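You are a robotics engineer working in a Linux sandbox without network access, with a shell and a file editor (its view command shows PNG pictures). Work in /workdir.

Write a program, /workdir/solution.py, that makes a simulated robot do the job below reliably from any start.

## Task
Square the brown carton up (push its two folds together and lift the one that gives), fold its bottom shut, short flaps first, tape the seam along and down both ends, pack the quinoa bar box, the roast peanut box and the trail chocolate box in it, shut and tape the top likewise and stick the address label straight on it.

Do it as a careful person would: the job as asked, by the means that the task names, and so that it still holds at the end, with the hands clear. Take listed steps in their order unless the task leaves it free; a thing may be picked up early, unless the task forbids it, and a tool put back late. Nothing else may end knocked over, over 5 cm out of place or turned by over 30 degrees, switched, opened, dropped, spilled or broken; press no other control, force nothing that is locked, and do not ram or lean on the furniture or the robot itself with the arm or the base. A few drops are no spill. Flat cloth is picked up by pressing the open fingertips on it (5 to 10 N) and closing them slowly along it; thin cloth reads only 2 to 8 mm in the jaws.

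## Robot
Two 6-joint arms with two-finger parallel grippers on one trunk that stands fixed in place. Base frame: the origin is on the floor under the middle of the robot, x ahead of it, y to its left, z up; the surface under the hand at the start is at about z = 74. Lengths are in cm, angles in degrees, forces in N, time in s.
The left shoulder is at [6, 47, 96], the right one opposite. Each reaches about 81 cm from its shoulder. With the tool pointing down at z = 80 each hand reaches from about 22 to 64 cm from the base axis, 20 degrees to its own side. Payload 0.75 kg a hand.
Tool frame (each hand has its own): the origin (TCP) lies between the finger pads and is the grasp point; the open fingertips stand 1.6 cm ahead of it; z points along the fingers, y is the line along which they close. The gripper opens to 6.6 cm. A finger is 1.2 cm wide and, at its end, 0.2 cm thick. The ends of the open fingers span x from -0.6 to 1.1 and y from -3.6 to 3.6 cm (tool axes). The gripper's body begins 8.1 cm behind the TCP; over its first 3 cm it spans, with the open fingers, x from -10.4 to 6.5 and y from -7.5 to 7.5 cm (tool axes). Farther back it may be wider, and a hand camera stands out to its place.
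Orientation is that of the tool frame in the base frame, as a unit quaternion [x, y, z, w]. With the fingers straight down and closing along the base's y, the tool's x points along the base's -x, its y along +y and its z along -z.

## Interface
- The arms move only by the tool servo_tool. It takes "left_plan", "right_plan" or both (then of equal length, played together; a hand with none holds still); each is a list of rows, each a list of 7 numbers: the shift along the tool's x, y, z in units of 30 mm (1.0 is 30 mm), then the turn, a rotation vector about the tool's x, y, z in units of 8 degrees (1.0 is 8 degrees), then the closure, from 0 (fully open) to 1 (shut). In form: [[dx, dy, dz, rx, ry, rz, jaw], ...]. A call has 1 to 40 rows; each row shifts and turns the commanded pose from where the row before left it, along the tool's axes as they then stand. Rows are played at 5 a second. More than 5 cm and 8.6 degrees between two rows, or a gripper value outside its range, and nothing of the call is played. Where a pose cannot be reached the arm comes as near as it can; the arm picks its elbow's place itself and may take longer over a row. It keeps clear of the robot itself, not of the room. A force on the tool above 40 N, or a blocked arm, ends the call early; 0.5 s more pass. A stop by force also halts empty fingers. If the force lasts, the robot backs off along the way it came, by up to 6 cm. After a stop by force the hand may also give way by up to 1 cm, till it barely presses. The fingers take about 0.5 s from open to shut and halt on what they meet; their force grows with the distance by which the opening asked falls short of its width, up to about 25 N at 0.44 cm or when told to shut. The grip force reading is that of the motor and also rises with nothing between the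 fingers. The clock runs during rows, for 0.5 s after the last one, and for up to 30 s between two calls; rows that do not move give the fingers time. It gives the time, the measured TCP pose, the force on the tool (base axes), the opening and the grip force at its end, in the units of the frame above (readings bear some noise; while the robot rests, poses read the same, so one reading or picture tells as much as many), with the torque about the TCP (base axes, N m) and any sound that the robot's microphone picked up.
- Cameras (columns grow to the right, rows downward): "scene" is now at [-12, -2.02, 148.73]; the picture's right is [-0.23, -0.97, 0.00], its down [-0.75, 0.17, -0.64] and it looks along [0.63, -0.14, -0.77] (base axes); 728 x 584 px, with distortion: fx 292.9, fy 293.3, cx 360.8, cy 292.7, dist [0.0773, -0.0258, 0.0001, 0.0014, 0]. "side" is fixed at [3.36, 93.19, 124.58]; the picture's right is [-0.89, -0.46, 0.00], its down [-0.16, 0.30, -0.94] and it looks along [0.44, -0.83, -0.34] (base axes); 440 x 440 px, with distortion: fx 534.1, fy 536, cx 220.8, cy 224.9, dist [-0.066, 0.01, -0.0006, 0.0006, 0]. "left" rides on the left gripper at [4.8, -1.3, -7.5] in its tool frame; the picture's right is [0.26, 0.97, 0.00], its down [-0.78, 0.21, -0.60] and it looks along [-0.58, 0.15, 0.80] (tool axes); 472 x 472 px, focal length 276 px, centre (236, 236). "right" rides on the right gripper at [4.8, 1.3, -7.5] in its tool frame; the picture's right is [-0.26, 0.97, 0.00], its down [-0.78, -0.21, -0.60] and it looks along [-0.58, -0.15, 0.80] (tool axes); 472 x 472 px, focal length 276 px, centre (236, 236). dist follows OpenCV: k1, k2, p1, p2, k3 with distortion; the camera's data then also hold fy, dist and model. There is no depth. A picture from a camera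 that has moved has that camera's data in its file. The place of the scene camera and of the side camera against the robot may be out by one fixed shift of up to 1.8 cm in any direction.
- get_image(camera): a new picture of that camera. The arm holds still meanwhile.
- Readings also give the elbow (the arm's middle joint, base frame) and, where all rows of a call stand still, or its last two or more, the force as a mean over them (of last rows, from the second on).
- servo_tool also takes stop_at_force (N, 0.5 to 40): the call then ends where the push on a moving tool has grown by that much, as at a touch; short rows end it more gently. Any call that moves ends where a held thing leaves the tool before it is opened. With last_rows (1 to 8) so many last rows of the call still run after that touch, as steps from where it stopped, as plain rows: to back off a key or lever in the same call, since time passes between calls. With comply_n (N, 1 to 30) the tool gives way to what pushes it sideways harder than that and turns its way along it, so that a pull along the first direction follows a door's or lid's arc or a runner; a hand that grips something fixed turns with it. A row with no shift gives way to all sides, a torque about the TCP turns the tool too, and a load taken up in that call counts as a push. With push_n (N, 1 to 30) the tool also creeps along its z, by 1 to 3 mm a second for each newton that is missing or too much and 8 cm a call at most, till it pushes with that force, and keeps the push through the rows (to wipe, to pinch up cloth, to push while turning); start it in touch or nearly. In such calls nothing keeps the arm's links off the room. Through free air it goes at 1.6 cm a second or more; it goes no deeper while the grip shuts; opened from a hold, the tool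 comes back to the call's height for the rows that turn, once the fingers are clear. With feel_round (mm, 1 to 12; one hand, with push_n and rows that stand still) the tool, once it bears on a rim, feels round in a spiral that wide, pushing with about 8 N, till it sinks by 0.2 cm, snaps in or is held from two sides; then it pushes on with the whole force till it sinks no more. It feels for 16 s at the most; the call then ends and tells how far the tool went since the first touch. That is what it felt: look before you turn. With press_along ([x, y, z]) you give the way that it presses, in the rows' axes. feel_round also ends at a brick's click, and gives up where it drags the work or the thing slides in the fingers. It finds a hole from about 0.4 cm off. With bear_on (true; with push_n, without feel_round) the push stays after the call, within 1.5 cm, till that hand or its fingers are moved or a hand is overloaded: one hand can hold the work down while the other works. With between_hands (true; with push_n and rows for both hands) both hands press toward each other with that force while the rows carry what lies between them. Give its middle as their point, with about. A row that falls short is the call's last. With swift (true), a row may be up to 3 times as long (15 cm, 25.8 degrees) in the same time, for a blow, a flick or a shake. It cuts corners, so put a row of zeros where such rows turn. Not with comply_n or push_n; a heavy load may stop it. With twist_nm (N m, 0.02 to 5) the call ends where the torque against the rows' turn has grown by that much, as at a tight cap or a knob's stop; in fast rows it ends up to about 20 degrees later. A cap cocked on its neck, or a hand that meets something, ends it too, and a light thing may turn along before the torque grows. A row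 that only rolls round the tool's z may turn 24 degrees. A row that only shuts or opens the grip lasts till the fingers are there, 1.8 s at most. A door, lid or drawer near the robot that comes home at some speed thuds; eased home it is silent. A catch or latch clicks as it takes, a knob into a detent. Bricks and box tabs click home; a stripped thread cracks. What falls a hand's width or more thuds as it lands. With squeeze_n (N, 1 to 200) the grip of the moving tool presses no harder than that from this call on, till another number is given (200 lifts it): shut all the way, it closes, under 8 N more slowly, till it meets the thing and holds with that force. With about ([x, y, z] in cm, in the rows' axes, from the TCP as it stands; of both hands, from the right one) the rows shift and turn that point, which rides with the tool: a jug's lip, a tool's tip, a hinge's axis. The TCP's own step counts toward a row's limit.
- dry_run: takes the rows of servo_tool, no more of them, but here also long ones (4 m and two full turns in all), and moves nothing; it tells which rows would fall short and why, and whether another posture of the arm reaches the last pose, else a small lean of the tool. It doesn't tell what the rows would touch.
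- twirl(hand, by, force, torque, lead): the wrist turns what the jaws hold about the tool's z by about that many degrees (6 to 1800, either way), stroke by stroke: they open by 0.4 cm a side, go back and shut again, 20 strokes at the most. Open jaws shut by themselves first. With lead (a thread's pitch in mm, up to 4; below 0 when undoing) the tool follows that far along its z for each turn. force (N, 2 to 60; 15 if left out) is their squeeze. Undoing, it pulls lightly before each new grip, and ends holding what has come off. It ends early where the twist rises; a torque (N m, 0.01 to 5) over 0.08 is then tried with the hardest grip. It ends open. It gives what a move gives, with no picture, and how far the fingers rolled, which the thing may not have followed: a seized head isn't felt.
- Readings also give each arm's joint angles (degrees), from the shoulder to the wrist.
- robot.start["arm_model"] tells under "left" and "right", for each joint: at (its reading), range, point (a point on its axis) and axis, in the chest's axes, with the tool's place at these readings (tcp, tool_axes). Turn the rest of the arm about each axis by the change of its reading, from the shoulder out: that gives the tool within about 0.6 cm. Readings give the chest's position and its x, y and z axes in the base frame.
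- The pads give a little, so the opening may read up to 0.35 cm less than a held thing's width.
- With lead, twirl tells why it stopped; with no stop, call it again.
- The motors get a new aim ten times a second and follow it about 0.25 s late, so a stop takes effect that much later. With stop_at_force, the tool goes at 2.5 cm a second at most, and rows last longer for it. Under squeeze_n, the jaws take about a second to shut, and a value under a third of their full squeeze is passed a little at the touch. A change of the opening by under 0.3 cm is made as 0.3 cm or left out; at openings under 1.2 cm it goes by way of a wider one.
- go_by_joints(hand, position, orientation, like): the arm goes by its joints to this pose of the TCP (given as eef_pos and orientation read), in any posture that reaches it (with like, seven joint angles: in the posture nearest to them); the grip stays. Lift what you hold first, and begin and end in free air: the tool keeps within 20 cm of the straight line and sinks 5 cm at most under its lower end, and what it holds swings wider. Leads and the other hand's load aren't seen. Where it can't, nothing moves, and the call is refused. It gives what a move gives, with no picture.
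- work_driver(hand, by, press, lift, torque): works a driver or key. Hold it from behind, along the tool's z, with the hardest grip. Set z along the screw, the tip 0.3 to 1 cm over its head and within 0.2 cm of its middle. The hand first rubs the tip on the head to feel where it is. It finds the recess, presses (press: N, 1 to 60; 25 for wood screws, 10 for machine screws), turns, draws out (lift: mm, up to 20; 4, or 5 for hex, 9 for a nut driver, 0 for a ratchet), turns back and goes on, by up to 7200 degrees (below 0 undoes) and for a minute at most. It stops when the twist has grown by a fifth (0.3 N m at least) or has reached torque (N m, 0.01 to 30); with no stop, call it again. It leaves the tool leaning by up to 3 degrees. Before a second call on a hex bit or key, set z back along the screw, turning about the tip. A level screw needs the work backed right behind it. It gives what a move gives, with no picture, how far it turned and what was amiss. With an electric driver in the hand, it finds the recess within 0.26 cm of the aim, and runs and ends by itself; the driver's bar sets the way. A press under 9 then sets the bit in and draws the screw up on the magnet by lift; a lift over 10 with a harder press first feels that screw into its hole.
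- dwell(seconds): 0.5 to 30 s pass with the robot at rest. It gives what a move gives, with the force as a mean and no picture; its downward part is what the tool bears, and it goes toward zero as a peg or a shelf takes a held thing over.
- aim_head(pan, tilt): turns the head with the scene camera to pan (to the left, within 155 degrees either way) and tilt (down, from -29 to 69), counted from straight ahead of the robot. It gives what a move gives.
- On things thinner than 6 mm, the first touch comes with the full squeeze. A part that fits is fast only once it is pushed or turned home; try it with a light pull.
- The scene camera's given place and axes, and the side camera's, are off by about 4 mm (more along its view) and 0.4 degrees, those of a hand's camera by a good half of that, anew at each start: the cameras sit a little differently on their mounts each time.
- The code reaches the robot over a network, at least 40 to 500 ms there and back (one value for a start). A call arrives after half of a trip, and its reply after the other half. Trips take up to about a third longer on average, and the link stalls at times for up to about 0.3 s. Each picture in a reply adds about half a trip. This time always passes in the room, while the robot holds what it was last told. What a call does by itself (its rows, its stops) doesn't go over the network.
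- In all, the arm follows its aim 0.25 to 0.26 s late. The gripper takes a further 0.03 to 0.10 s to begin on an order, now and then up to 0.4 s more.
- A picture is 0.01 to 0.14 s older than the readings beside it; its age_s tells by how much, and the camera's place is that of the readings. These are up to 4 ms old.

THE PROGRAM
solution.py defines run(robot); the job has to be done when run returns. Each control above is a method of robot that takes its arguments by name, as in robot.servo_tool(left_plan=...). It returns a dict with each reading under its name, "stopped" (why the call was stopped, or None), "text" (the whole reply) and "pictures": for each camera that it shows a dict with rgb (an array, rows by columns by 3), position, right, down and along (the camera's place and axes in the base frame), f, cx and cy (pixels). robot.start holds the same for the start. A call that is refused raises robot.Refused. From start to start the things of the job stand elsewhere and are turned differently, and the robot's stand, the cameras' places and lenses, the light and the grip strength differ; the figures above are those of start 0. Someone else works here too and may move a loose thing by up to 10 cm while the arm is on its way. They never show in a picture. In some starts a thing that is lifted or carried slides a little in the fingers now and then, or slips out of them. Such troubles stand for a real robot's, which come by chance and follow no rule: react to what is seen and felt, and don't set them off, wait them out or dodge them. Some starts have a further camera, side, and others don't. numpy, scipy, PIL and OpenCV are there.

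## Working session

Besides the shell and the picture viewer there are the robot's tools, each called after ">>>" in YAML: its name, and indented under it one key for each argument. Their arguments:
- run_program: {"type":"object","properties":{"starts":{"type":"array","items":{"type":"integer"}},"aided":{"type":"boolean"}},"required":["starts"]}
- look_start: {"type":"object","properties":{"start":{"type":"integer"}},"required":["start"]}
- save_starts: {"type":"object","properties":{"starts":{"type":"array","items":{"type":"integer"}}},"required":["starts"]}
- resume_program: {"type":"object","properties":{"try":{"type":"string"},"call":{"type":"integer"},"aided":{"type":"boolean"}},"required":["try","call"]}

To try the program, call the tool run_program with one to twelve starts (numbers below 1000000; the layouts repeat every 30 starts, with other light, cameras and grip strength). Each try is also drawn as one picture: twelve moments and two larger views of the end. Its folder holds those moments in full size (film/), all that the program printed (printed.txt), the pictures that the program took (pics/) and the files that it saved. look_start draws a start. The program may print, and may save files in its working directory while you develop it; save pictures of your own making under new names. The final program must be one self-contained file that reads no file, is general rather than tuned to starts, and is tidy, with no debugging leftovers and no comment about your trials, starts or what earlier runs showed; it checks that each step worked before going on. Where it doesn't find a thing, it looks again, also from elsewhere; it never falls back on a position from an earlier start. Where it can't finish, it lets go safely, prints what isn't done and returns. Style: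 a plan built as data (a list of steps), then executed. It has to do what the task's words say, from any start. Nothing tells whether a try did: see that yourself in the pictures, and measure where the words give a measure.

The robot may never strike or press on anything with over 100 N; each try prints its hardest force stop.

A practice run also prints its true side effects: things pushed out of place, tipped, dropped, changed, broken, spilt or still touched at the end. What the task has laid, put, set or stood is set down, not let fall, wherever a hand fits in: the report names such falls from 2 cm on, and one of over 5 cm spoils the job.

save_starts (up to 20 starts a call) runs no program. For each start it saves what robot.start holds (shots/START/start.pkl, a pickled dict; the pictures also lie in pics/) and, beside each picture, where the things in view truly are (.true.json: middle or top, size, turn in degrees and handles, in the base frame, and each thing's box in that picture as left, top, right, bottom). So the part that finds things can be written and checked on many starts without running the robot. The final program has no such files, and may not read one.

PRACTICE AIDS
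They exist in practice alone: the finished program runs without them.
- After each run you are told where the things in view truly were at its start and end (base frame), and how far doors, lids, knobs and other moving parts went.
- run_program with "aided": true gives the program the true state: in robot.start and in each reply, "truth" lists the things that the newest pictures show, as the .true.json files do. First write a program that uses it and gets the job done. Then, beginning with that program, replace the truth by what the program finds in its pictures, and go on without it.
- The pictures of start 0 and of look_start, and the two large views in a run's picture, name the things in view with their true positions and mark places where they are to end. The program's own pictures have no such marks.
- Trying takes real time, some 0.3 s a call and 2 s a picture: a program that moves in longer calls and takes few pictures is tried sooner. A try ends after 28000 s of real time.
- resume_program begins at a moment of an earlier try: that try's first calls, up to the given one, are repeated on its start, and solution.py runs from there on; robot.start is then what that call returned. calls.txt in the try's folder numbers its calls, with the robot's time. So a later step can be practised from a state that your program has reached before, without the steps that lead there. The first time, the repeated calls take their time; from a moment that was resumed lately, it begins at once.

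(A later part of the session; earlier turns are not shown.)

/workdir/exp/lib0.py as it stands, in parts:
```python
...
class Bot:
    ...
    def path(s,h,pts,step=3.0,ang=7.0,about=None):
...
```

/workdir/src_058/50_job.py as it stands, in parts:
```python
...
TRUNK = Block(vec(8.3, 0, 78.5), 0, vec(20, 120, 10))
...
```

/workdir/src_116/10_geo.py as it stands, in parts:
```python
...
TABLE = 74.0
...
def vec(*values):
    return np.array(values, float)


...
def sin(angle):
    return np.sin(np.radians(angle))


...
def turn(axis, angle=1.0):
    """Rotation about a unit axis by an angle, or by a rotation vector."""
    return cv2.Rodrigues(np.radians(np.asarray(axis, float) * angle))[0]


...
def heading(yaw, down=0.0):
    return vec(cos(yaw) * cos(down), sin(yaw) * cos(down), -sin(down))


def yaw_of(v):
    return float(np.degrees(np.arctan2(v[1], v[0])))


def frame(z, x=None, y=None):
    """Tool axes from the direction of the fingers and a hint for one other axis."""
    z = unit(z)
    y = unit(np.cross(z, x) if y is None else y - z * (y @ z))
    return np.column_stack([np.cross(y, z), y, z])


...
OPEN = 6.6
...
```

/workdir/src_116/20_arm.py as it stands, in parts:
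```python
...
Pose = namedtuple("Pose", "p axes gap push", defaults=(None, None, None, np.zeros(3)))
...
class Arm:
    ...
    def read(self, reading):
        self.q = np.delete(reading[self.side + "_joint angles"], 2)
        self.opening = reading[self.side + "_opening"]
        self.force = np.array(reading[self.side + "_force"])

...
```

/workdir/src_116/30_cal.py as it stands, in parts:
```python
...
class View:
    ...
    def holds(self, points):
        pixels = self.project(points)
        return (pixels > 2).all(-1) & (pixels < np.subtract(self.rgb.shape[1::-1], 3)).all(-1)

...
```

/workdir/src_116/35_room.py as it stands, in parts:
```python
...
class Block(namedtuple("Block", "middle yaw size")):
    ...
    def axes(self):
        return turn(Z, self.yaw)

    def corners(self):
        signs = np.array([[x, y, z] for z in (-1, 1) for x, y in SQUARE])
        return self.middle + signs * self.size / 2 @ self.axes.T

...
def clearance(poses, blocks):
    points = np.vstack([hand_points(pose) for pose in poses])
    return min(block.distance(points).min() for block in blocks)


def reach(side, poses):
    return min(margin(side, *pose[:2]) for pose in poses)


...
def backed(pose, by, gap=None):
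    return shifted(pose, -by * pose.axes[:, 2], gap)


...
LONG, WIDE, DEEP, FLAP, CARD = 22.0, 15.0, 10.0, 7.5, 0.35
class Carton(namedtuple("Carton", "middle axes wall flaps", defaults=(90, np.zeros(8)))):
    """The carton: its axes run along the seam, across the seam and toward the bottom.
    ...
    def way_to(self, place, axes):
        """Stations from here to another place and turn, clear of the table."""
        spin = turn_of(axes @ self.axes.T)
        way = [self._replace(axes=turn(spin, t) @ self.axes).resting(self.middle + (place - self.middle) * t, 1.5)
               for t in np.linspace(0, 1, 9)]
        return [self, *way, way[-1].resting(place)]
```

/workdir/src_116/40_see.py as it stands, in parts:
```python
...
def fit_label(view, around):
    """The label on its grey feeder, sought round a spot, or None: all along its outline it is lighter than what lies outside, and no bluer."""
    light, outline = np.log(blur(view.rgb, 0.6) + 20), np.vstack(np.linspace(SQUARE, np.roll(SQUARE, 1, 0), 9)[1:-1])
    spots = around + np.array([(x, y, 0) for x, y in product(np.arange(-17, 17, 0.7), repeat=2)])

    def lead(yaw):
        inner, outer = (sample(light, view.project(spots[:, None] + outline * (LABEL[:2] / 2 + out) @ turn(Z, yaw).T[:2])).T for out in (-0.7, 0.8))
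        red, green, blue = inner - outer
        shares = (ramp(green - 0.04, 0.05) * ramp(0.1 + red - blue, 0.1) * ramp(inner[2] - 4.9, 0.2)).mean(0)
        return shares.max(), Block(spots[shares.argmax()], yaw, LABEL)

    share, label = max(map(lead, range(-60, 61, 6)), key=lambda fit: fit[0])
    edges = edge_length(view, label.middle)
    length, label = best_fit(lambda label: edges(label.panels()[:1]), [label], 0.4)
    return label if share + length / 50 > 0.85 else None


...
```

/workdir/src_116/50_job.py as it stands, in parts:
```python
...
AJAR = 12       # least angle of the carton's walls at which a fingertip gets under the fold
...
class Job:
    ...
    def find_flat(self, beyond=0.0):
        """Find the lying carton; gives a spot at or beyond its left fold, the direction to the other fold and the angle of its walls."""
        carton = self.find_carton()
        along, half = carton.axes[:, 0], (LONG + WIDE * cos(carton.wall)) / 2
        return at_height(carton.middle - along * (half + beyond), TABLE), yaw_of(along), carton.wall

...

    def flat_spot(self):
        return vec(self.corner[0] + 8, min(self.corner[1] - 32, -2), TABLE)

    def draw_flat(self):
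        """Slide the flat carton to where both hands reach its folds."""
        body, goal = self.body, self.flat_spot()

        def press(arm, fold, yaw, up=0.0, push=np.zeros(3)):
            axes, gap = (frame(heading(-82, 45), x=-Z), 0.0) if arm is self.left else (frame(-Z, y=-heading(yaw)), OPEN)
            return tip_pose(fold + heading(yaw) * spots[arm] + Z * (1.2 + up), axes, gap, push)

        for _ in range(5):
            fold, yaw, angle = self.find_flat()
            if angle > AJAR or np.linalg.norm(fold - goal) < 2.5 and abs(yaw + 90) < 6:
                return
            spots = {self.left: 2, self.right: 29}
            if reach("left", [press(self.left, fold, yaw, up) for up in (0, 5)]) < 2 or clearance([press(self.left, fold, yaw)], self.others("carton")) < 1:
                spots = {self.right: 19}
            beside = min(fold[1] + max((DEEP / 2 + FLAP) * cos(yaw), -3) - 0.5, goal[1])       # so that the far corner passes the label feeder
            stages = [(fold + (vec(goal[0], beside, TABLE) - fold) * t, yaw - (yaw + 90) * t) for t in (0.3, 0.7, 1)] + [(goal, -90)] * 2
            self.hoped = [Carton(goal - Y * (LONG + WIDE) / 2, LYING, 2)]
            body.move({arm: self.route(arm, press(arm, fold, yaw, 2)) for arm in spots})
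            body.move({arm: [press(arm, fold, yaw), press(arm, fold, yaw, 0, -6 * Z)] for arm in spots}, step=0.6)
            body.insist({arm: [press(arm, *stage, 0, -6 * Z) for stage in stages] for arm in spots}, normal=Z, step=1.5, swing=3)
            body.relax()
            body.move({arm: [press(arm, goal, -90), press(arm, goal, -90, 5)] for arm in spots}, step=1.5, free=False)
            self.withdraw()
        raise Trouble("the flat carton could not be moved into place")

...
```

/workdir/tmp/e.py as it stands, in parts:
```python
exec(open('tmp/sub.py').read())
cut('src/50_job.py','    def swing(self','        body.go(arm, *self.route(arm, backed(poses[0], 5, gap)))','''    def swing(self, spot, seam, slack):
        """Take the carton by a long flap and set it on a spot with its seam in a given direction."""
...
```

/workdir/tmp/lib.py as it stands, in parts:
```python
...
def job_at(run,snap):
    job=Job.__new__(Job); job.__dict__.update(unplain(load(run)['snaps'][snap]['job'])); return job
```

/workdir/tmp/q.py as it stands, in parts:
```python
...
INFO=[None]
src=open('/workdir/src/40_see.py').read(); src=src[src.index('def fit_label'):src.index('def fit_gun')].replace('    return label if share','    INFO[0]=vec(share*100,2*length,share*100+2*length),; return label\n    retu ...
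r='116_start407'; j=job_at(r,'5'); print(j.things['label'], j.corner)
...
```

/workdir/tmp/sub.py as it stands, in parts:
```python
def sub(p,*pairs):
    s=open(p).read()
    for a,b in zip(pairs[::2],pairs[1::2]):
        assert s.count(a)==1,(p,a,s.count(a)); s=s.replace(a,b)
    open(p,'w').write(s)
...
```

```bash
cd /workdir && python3 - <<'E'
import sys; sys.path.insert(0,'tmp')
from sub import *
sub('src/50_job.py',
'''    def flat_spot(self):
        return vec(self.corner[0] + 8, min(self.corner[1] - 32, -2), TABLE)
''','''    def short_of_label(self, fold, yaw=-90):
        """By how much the lying carton's far flaps will pass the label's overhanging edge as they rise."""
        return ((self.things["label"].corners() - fold) @ heading(yaw + 90)).min() - DEEP / 2 - FLAP

    def flat_spot(self):
        spot = vec(self.corner[0] + 8, min(self.corner[1] - 32, -2), TABLE)
        return spot + X * np.clip(self.short_of_label(spot) - 3, -1.2, 0)
''',
'''        for _ in range(5):
            fold, yaw, angle = self.find_flat()
            if angle > AJAR or np.linalg.norm(fold - goal) < 2.5 and abs(yaw + 90) < 6:
                return
''','''        for room in (2.0, 1.8, 1.5, 1.2, 0.8):
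            fold, yaw, angle = self.find_flat()
            clear = fold[0] > self.corner[0] + 5.7 and self.short_of_label(fold, yaw) > room - self.attempt / 2
            if angle > AJAR or clear and np.linalg.norm(fold - goal) < 2.5 and abs(yaw + 90) < 6:
                return
''')
sub('src/40_see.py','share + length / 50 > 0.85','share + length / 50 > 0.95')
E
python3 - <<'E'
exec(open('/workdir/tmp/lib.py').read())
for run in ('114_start309','116_start407','116_start409'):
  j=job_at(run,'6')
  for dx in (0,-1,-2,-3):
   for dyaw in (-5,0,5):
    carton=j.carton._replace(middle=vec(j.corner[0]+8+dx,*j.carton.middle[1:])); carton=carton._replace(axes=turn(Z,-90+dyaw-yaw_of(carton.axes[:,0]))@carton.axes)
    stations = [Carton(place.middle - 4 * Y * sin(18 * k), turn(Z, np.interp(k, [3, 9], [0, -96])) @ place.axes, place.wall) for k, place in enumerate(carton.way_to(j.spot("packing"), turn(Z, -90)))]
    grip = Pose(heading(carton.wall) * WIDE / 2 + vec(0, CARD / 2, DEEP / 2 + FLAP - 2.2), frame(-Z, x=X) @ turn(Y, -18), 0.0)
    first, *poses = [place.holds(grip) for place in stations[:1] + stations[3:]]
    first = first._replace(axes=turn(carton.axes[:, 0], -18) @ first.axes)
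    b=backed(first,5,OPEN)
    print(run,dx,dyaw,first.p,round(reach('right',[b]),1),round(reach('right',[first]+poses),1),round(clearance([b,first._replace(gap=OPEN)]+poses,[TRUNK]),1))
E
```

```text
114_start309 0 -5 [ 25.  -12.3  89.5] 38.6 34.7 1.1
114_start309 0 0 [ 25.  -13.2  89.5] 32.3 35.1 1.1
114_start309 0 5 [ 25.  -14.1  89.5] 26.3 30.0 1.1
114_start309 -1 -5 [ 24.  -12.3  89.5] 38.9 34.7 1.1
114_start309 -1 0 [ 24.  -13.2  89.5] 32.6 35.0 1.1
114_start309 -1 5 [ 24.  -14.1  89.5] 26.6 29.9 1.1
114_start309 -2 -5 [ 23.  -12.3  89.5] 39.3 34.7 1.1
114_start309 -2 0 [ 23.  -13.2  89.5] 33.0 35.1 1.1
114_start309 -2 5 [ 23.  -14.1  89.5] 26.9 29.9 1.1
114_start309 -3 -5 [ 22.  -12.3  89.5] 39.8 34.7 1.1
114_start309 -3 0 [ 22.  -13.2  89.5] 33.5 35.2 1.1
114_start309 -3 5 [ 22.  -14.1  89.5] 27.4 30.0 1.1
116_start407 0 -5 [ 25.3 -13.4  89.5] 36.3 34.9 1.1
116_start407 0 0 [ 25.2 -14.3  89.5] 30.1 32.9 1.1
116_start407 0 5 [ 25.2 -15.2  89.5] 24.1 27.8 1.1
116_start407 -1 -5 [ 24.3 -13.4  89.5] 36.6 34.9 1.1
116_start407 -1 0 [ 24.2 -14.3  89.5] 30.4 32.8 1.1
116_start407 -1 5 [ 24.2 -15.2  89.5] 24.4 27.7 1.1
116_start407 -2 -5 [ 23.3 -13.4  89.5] 37.0 34.9 1.1
116_start407 -2 0 [ 23.2 -14.3  89.5] 30.8 32.8 1.1
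116_start407 -2 5 [ 23.2 -15.2  89.5] 24.7 27.7 1.1
116_start407 -3 -5 [ 22.3 -13.4  89.5] 37.5 34.9 1.1
116_start407 -3 0 [ 22.2 -14.3  89.5] 31.3 32.9 1.1
116_start407 -3 5 [ 22.2 -15.2  89.5] 25.2 27.8 1.1
116_start409 0 -5 [ 25.5 -17.4  89.5] 27.8 29.7 1.1
116_start409 0 0 [ 25.5 -18.3  89.5] 21.9 24.6 1.1
116_start409 0 5 [ 25.5 -19.2  89.5] 16.0 19.7 1.1
116_start409 -1 -5 [ 24.5 -17.4  89.5] 28.2 29.6 1.1
116_start409 -1 0 [ 24.5 -18.3  89.5] 22.2 24.5 1.1
116_start409 -1 5 [ 24.5 -19.2  89.5] 16.3 19.6 1.1
116_start409 -2 -5 [ 23.5 -17.4  89.5] 28.6 29.7 1.1
116_start409 -2 0 [ 23.5 -18.3  89.5] 22.6 24.5 1.1
116_start409 -2 5 [ 23.5 -19.2  89.5] 16.7 19.5 1.1
116_start409 -3 -5 [ 22.5 -17.4  89.5] 29.2 29.8 1.1
116_start409 -3 0 [ 22.5 -18.3  89.5] 23.2 24.6 1.1
116_start409 -3 5 [ 22.5 -19.2  89.5] 17.2 19.6 1.1
```

```bash
cd /workdir && cat src/10_geo.py src/30_cal.py src/60_tape.py; sh tmp/fall.sh 0 73
```

```text
"""Make up, pack, tape and label a carton with two arms.

Lengths are in cm and angles in degrees, in the base frame.  The job is the list of steps in plan().
"""
import re
from collections import namedtuple
from contextlib import suppress
from functools import partial
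from itertools import product

import cv2
import numpy as np
from scipy.optimize import least_squares, minimize
from scipy.spatial.transform import Rotation

X, Y, Z = np.eye(3)
TABLE = 74.0


class Trouble(Exception):
    """A step did not work."""


# ---------------------------------------------------------------- geometry

def vec(*values):
    return np.array(values, float)


def unit(v):
    return v / np.linalg.norm(v, axis=-1, keepdims=True)


def sin(angle):
    return np.sin(np.radians(angle))


def cos(angle):
    return np.cos(np.radians(angle))


def wrap(angle, period=360):
    return (angle + period / 2) % period - period / 2


def turn(axis, angle=1.0):
    """Rotation about a unit axis by an angle, or by a rotation vector."""
    return cv2.Rodrigues(np.radians(np.asarray(axis, float) * angle))[0]


def turn_of(matrix):
    return np.degrees(Rotation.from_matrix(matrix).as_rotvec())


def heading(yaw, down=0.0):
    return vec(cos(yaw) * cos(down), sin(yaw) * cos(down), -sin(down))


def yaw_of(v):
    return float(np.degrees(np.arctan2(v[1], v[0])))


def frame(z, x=None, y=None):
    """Tool axes from the direction of the fingers and a hint for one other axis."""
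    z = unit(z)
    y = unit(np.cross(z, x) if y is None else y - z * (y @ z))
    return np.column_stack([np.cross(y, z), y, z])


def at_height(p, z):
    return vec(p[0], p[1], z)


# ---------------------------------------------------------------- arm model

SHOULDER = vec(6, -47, 96)
UPPER, UPPER_BEND, FORE, HAND = np.hypot(5.955, 30), np.degrees(np.arctan2(5.955, 30)), 30.0, 19.97
LOWEST, HIGHEST = vec(-170, -100, 24, -165, 8, -168), vec(170, 67, 172, 165, 121, 168)
FLANGE = np.array([[0, 0, 1.0], [0, 1, 0], [-1, 0, 0]])
MIRROR = {"left": np.diag([1.0, -1, 1]), "right": np.eye(3)}
FRICTION = vec(0.09, 0.73, 0.49, 0.22, 0.23, 0.2)      # degrees by which each joint trails its aim
SAG = vec(0, 0.023, 0.0143, 0.059, 0.03, 0)            # degrees per cm of the hand's lever
GIVE = vec(7.2, 2.2, 2.6, 5, 2, 30) / 1000             # degrees per N cm
STRAIN = vec(3, 1.5, 1.5, 0, 0, 0)                     # most degrees of wind-up against a lag
STRAIGHT = 48                                          # elbow angle below which friction reads as a large force
OPEN = 6.6
TIP = 1.6                                              # fingertips ahead of the tool centre


def linkage(q):
    """Tool pose, joint axes and joint places of the right arm."""
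    waist = turn(Z, q[0])
    elbow = SHOULDER + waist @ turn(Y, q[1] + UPPER_BEND) @ Z * UPPER
    fore = waist @ turn(Y, q[1] + q[2] - 90)
    wrist = elbow + fore @ X * FORE
    rolled = fore @ turn(X, q[3])
    bent = rolled @ turn(Y, q[4])
    axes = bent @ turn(X, q[5]) @ FLANGE
    return (wrist + axes[:, 2] * HAND, axes, np.array([Z, waist @ Y, waist @ Y, fore @ X, rolled @ Y, bent @ X]),
            np.array([SHOULDER, SHOULDER, elbow, wrist, wrist, wrist]))


def forward(side, q):
    p, axes = linkage(q)[:2]
    return MIRROR[side] @ p, MIRROR[side] @ axes @ MIRROR[side]


def inverse(side, p, axes):
    """Joint angles for a tool pose, with the elbow up and the wrist bent down."""
    p, axes = MIRROR[side] @ p, MIRROR[side] @ axes @ MIRROR[side]
    wrist = p - axes[:, 2] * HAND - SHOULDER
    span = min(np.linalg.norm(wrist), UPPER + FORE - 1e-6)
    lean = np.arctan2(np.hypot(wrist[0], wrist[1]), wrist[2])
    lean -= np.arccos((UPPER ** 2 + span ** 2 - FORE ** 2) / (2 * UPPER * span))
    bend = np.pi - np.arccos((UPPER ** 2 + FORE ** 2 - span ** 2) / (2 * UPPER * FORE))
    q = vec(yaw_of(wrist), np.degrees(lean) - UPPER_BEND, np.degrees(bend) + UPPER_BEND)
    w = (turn(Z, q[0]) @ turn(Y, q[1] + q[2] - 90)).T @ axes @ FLANGE.T
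    return np.r_[q, np.degrees([np.arctan2(w[1, 0], -w[2, 0]), np.arccos(np.clip(w[0, 0], -1, 1)),
                                np.arctan2(w[0, 1], w[0, 2])])]


def margin(side, p, axes):
    """Degrees left to the nearest joint limit; negative where the pose is out of reach."""
    q = inverse(side, p, axes)
    return float(min((q - LOWEST).min(), (HIGHEST - q).min()))


def sag(q):
    """How far the joints yield to the weight of the hand."""
    p, axes, spindles, places = linkage(q)
    return SAG * (np.cross(p - 12 * axes[:, 2] - places, -Z) * spindles).sum(1)


# ---------------------------------------------------------------- cameras

class View:
    """A picture with its camera's pose."""

    def __init__(self, picture, arm=None):
        self.rgb, self.arm, self.q = picture["rgb"], arm, None if arm is None else arm.q
        self.matrix = np.array([[picture["f"], 0, picture["cx"] - 0.5],
                                [0, picture.get("fy", picture["f"]), picture["cy"] - 0.5], [0, 0, 1]])
        self.dist = np.array(picture.get("dist", [0] * 5), float)
        axes = np.column_stack([picture[k] for k in ("right", "down", "along")])
        self.given = np.array(picture["position"], float), Rotation.from_matrix(axes).as_matrix()
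        self.origin, self.axes = self.given

    def correct(self, mount, zero=None):
        """Set the true pose from the errors of the camera's mount and of the joints that carry it."""
        origin, axes = self.given
        origin, axes = origin + axes @ mount[:3], axes @ turn(mount[3:])
        if self.arm is not None:
            (p0, axes0), (p1, axes1) = forward(self.arm.side, self.q), forward(self.arm.side, self.q + zero)
            origin, axes = p1 + axes1 @ axes0.T @ (origin - p0), axes1 @ axes0.T @ axes
        self.origin, self.axes = origin, axes
        return self

    def project(self, points):
        local = (np.asarray(points, float) - self.origin) @ self.axes
        x, y = np.moveaxis(local[..., :2] / np.maximum(local[..., 2:], 0.3), -1, 0).clip(-2.0, 2.0)
        k1, k2, p1, p2, _ = self.dist
        r = np.minimum(x * x + y * y, 2.6)
        gain = 1 + k1 * r + k2 * r * r
        bent = np.stack([x * gain + 2 * p1 * x * y + p2 * (r + 2 * x * x),
                         y * gain + 2 * p2 * x * y + p1 * (r + 2 * y * y)], -1)
        return bent * np.diag(self.matrix)[:2] + self.matrix[:2, 2]

    def holds(self, points):
        pixels = self.project(points)
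        return (pixels > 2).all(-1) & (pixels < np.subtract(self.rgb.shape[1::-1], 3)).all(-1)

    def sights(self, pixels):
        """Unit rays through pixels, in the camera's axes."""
        flat = cv2.undistortPoints(np.asarray(pixels, float).reshape(-1, 1, 2), self.matrix, self.dist)[:, 0]
        return unit(np.c_[flat, np.ones(len(flat))])

    def on_plane(self, pixels, z):
        rays = self.sights(pixels) @ self.axes.T
        return self.origin + rays * (z - self.origin[2]) / rays[:, 2:]


def match_views(views):
    """Pairs of rays from two views that see the same spot: view numbers and rays in camera axes."""
    sift, matcher, found, pairs = cv2.SIFT_create(2000, contrastThreshold=0.015), cv2.BFMatcher(), [], []
    for view in views:
        spots, looks = sift.detectAndCompute(cv2.cvtColor(view.rgb, cv2.COLOR_RGB2GRAY), None)
        found.append((view.sights([np.subtract(spot.pt, 0.25) for spot in spots]), looks))
    for i, j in zip(*np.triu_indices(len(views), 1)):
        best = matcher.knnMatch(found[i][1], found[j][1], k=2)
        good = np.array([(m.queryIdx, m.trainIdx) for m, n in best if m.distance < 0.75 * n.distance], int)
        if len(good) < 12:
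            continue
        a, b = found[i][0][good[:, 0]], found[j][0][good[:, 1]]
        plane = unit(np.cross(views[j].origin - views[i].origin, a @ views[i].axes.T))
        keep = (abs((plane * (b @ views[j].axes.T)).sum(1)) < 0.16) & (np.linalg.norm(a - b, axis=1) > 0.02)
        a, b = a[keep], b[keep]
        if len(a) < 12:
            continue
        keep = cv2.findEssentialMat(a[:, :2] / a[:, 2:], b[:, :2] / b[:, 2:], np.eye(3), cv2.RANSAC, 0.999, 0.004)[1]
        if keep is not None and keep.sum() >= 10:
            keep = np.flatnonzero(keep)
            keep = keep[::len(keep) // 100 + 1]
            pairs.append(np.c_[np.tile([i, j], (len(keep), 1)), a[keep], b[keep]])
    if not pairs:
        raise Trouble("the cameras see nothing in common")
    pairs = np.vstack(pairs)
    return pairs[:, 0].astype(int), pairs[:, 1].astype(int), pairs[:, 2:5], pairs[:, 5:]


def solve_errors(views):
    """Joint zeros and camera mounts that make all views agree: rows for left, right and the scene camera."""
    first, second, a, b = match_views(views)
    joints, mount = [0.6, 0.6, 0.6, 2.0, 2.0, 2.0], [0.2, 0.2, 0.35, 0.2, 0.2, 0.2]
    spread = np.array([mount + joints, mount + joints, [1.2, 1.2, 1.2, 0.4, 0.4, 0.4] + [1e-6] * 6])

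    def misses(x):
        errors = x.reshape(3, 12) * spread
        for view in views:
            row = errors[2 if view.arm is None else int(view.arm.side == "right")]
            view.correct(row[:6], row[6:])
        origins, axes = np.array([v.origin for v in views]), np.array([v.axes for v in views])
        base = unit(origins[second] - origins[first])
        u, v = np.einsum("kij,kj->ki", axes[first], a), np.einsum("kij,kj->ki", axes[second], b)
        nu, nv = np.cross(base, u), np.cross(base, v)
        return 280 * (nu * v).sum(1) / np.sqrt((nu * nu).sum(1) + (nv * nv).sum(1) + 1e-4)

    x = np.zeros(36)
    for scale in (20, 6, 2, 0.8, 0.5):
        weight = 0.6 / (1 + (misses(x) / scale) ** 2)
        x = least_squares(lambda y: np.r_[misses(y) * weight, y], x, max_nfev=4).x
    return x.reshape(3, 12) * spread, int((abs(misses(x)) < 0.7).sum()), len(a)



class TapeRun:
    """One run of the tape gun: up the far wall, along the seam and down the near wall."""

    def __init__(self, job):
        self.job, self.body, self.arm = job, job.body, job.right
        self.trim = 0.0     # sideways correction that has proved to lay tape
        self.sink = 0.0     # how far below its goal the roller should ride to press hard enough

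    def roll(self, along, up, lean, facing=0, force=0.0):
        """The hand's pose with the roller on a spot of the seam's line and the gun leaning toward its way."""
        rim, yaw = self.job.carton.seam
        way, side = heading(yaw), heading(yaw + 90)
        normal, ahead = Z * cos(facing) + way * sin(facing), -Z * cos(lean) - way * sin(lean)
        axes = np.column_stack([ahead, np.cross(side, ahead), side]) @ self.job.gun_hold.T
        roller = rim + way * along + side * self.trim + Z * (CARD + up) + normal * ROLLER_RADIUS
        return Pose(roller - axes @ self.arm.lever, axes, 0.0, -normal * force)

    def go(self, *spots, step=0.5):
        self.body.go(self.arm, *[self.roll(*spot) for spot in spots], step=step, swing=4, free=False)

    def steer(self, *spots):
        self.body.insist({self.arm: [self.roll(*spot) for spot in spots]}, normal=Z, step=0.5, swing=4)

    def gauge(self, least=5.5, bare=False):
        """See how the gun sits in the hand and where the carton stands; tells whether the gun showed clearly.

        Unless the gun is bare, the tape that trails from the roller hides all but its sideways shift.
        """
        job, arm, hand, view = self.job, self.arm, self.arm.pose, self.job.look()
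        axes = hand.axes @ job.gun_hold
        middle, axes, clarity = fit_held_gun(view, hand.p + hand.axes @ arm.lever - axes @ ROLLER, axes)
        if clarity > least:
            shift = (middle + axes @ ROLLER - hand.p - hand.axes @ arm.lever) @ axes * vec(bare, bare, 1)
            job.gun_hold = hand.axes.T @ axes if bare else job.gun_hold @ turn(Y, -np.degrees(shift[2] / (ROLLER - GUN_GRIP)[0]))
            arm.lever = arm.lever + job.gun_hold @ shift
        job.glance(view)
        return clarity > 3

    def tries(self, rips=1):
        """Counts the tries of a stroke, the later ones a little to either side, till the tape has been heard to unroll."""
        trim, self.body.sounds = self.trim, ""
        for again, self.trim in enumerate([trim] + sorted((0, -0.9, 0.9), key=lambda other: abs(other - trim))):
            yield again
            if self.body.sounds.count("rip") >= rips:
                return
        self.trim = trim

    def on_wall(self, out, lean, start, stop, least):
        """Roll over an end wall with no more force than it takes, since that force pries the grip open."""
        def spot(up, force=0.0):
            return END * out, up, lean, 90 * out, force

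        self.go(spot(start))
        for force in range(least, 14, 2):
            self.go(spot(start, force))
            if "rip" in self.body.sounds:
                self.body.sounds = "rip"        # the stroke has to unroll tape too, however many presses did
                break
        self.go(spot(start, force + 1), spot(stop, force + 1), spot(stop), step=0.3)

    @staticmethod
    def on_top(along, up=0.0, force=0.0):
        return along, up, np.interp(along, [-10, -3, 4, 9, 11], [0, 8, 20, 36, 42]), 0, force

    def touch_down(self, along):
        self.steer(*[self.on_top(along, 0.8)] * 2)
        self.gauge()
        self.steer(*[self.on_top(along, 0.8)] * 2)
        self.sink = np.clip(self.arm.lag[2] + 0.75, -0.4, 0.45)
        self.go(self.on_top(along), self.on_top(along, 0, 12))
        self.press_on(along)

    def press_on(self, along):
        """Roll on along the top; how deep the hand sinks there tells where the roller truly is."""
        self.steer(self.on_top(along, 0, 12))
        if along < 9:
            self.arm.lever = self.arm.lever + self.arm.pose.axes[2] * np.clip(self.arm.lag[2] - self.sink, -0.3, 0.5)

    def along_top(self, *stations):
        for start, stop in zip(stations, stations[1:]):
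            for again in self.tries():
                if again:
                    self.go(self.on_top(stop), self.on_top(stop, 0.8))
                    self.touch_down(max(start - 1, -10.2))
                self.press_on(stop + 0.5 * (again > 0 and stop < 9))

    def far_half(self):
        for lean in range(-25, 0, 4):
            above = (-END - 2.5, 3, lean + 10, -90)
            if inverse("right", *self.roll(*above)[:2])[2] > STRAIGHT - 5:
                break
        self.body.go(self.arm, *self.arm.through(inverse("right", *self.roll(*above)[:2])))
        for again in self.tries(2):
            self.go(above, step=1.0)
            if not self.gauge(bare="rip" not in self.body.sounds):
                raise Trouble("the tape gun has shifted in the hand")
            self.go(above, (-END - 2, -4.2, lean, -90), step=1.5)
            self.on_wall(-1, lean, -4.2, -0.5, 10 if again else 9)
        self.go((-END - 0.5, 1.8, lean / 2, -90))
        self.touch_down(-10.2)
        self.along_top(-10.2, -7.6, -5.2, -2.8)

    def near_half(self):
        self.gauge()
        self.along_top(-2.8, -0.3, 2.3, 4.9, 7.5, 10.1)
        self.trim += 0.5        # the tape's pull draws the soft waist aside
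        self.go((END - 0.5, 0, 44, 0, 4), (END + 1.2, 0, 50))
        self.steer(*[(END + 0.8, 0, 56, 90)] * 2)
        for again in self.tries(2):
            self.go((END + 0.5, -1.9, 62, 90))
            self.body.relax()
            if again:
                self.gauge(1.5)
            self.on_wall(1, 62, -1.9, -5.7, 9 if again else 7)
        self.cut()
        self.go((END + 3, -4, 36, 90), (END + 3, 6, 25, 90), (0, 8, 10), step=1.5)

    def cut(self):
        """Tip the gun till its blade meets the wall and the tape is heard to part."""
        self.body.sounds = ""
        for force in (5, 8, 11):
            self.go((END, -4.4, 50, 90), (END + 0.4, -4, 34, 90, force), (END + 0.4, -4, 36, 90))
            if "snap" in self.body.sounds:
                break
0: end at call 527 26 stick_label 
73: end at call 531 26 stick_label 
```

```bash
cd /workdir && cat src/[0-8]*.py > solution.py && python3 -m py_compile solution.py && python3 -m pyflakes solution.py 2>&1 | head; rm -rf src_117; cp -r src src_117; wc solution.py
```

```text
python3.13: No module named pyflakes
  1955  13010 102599 solution.py
```

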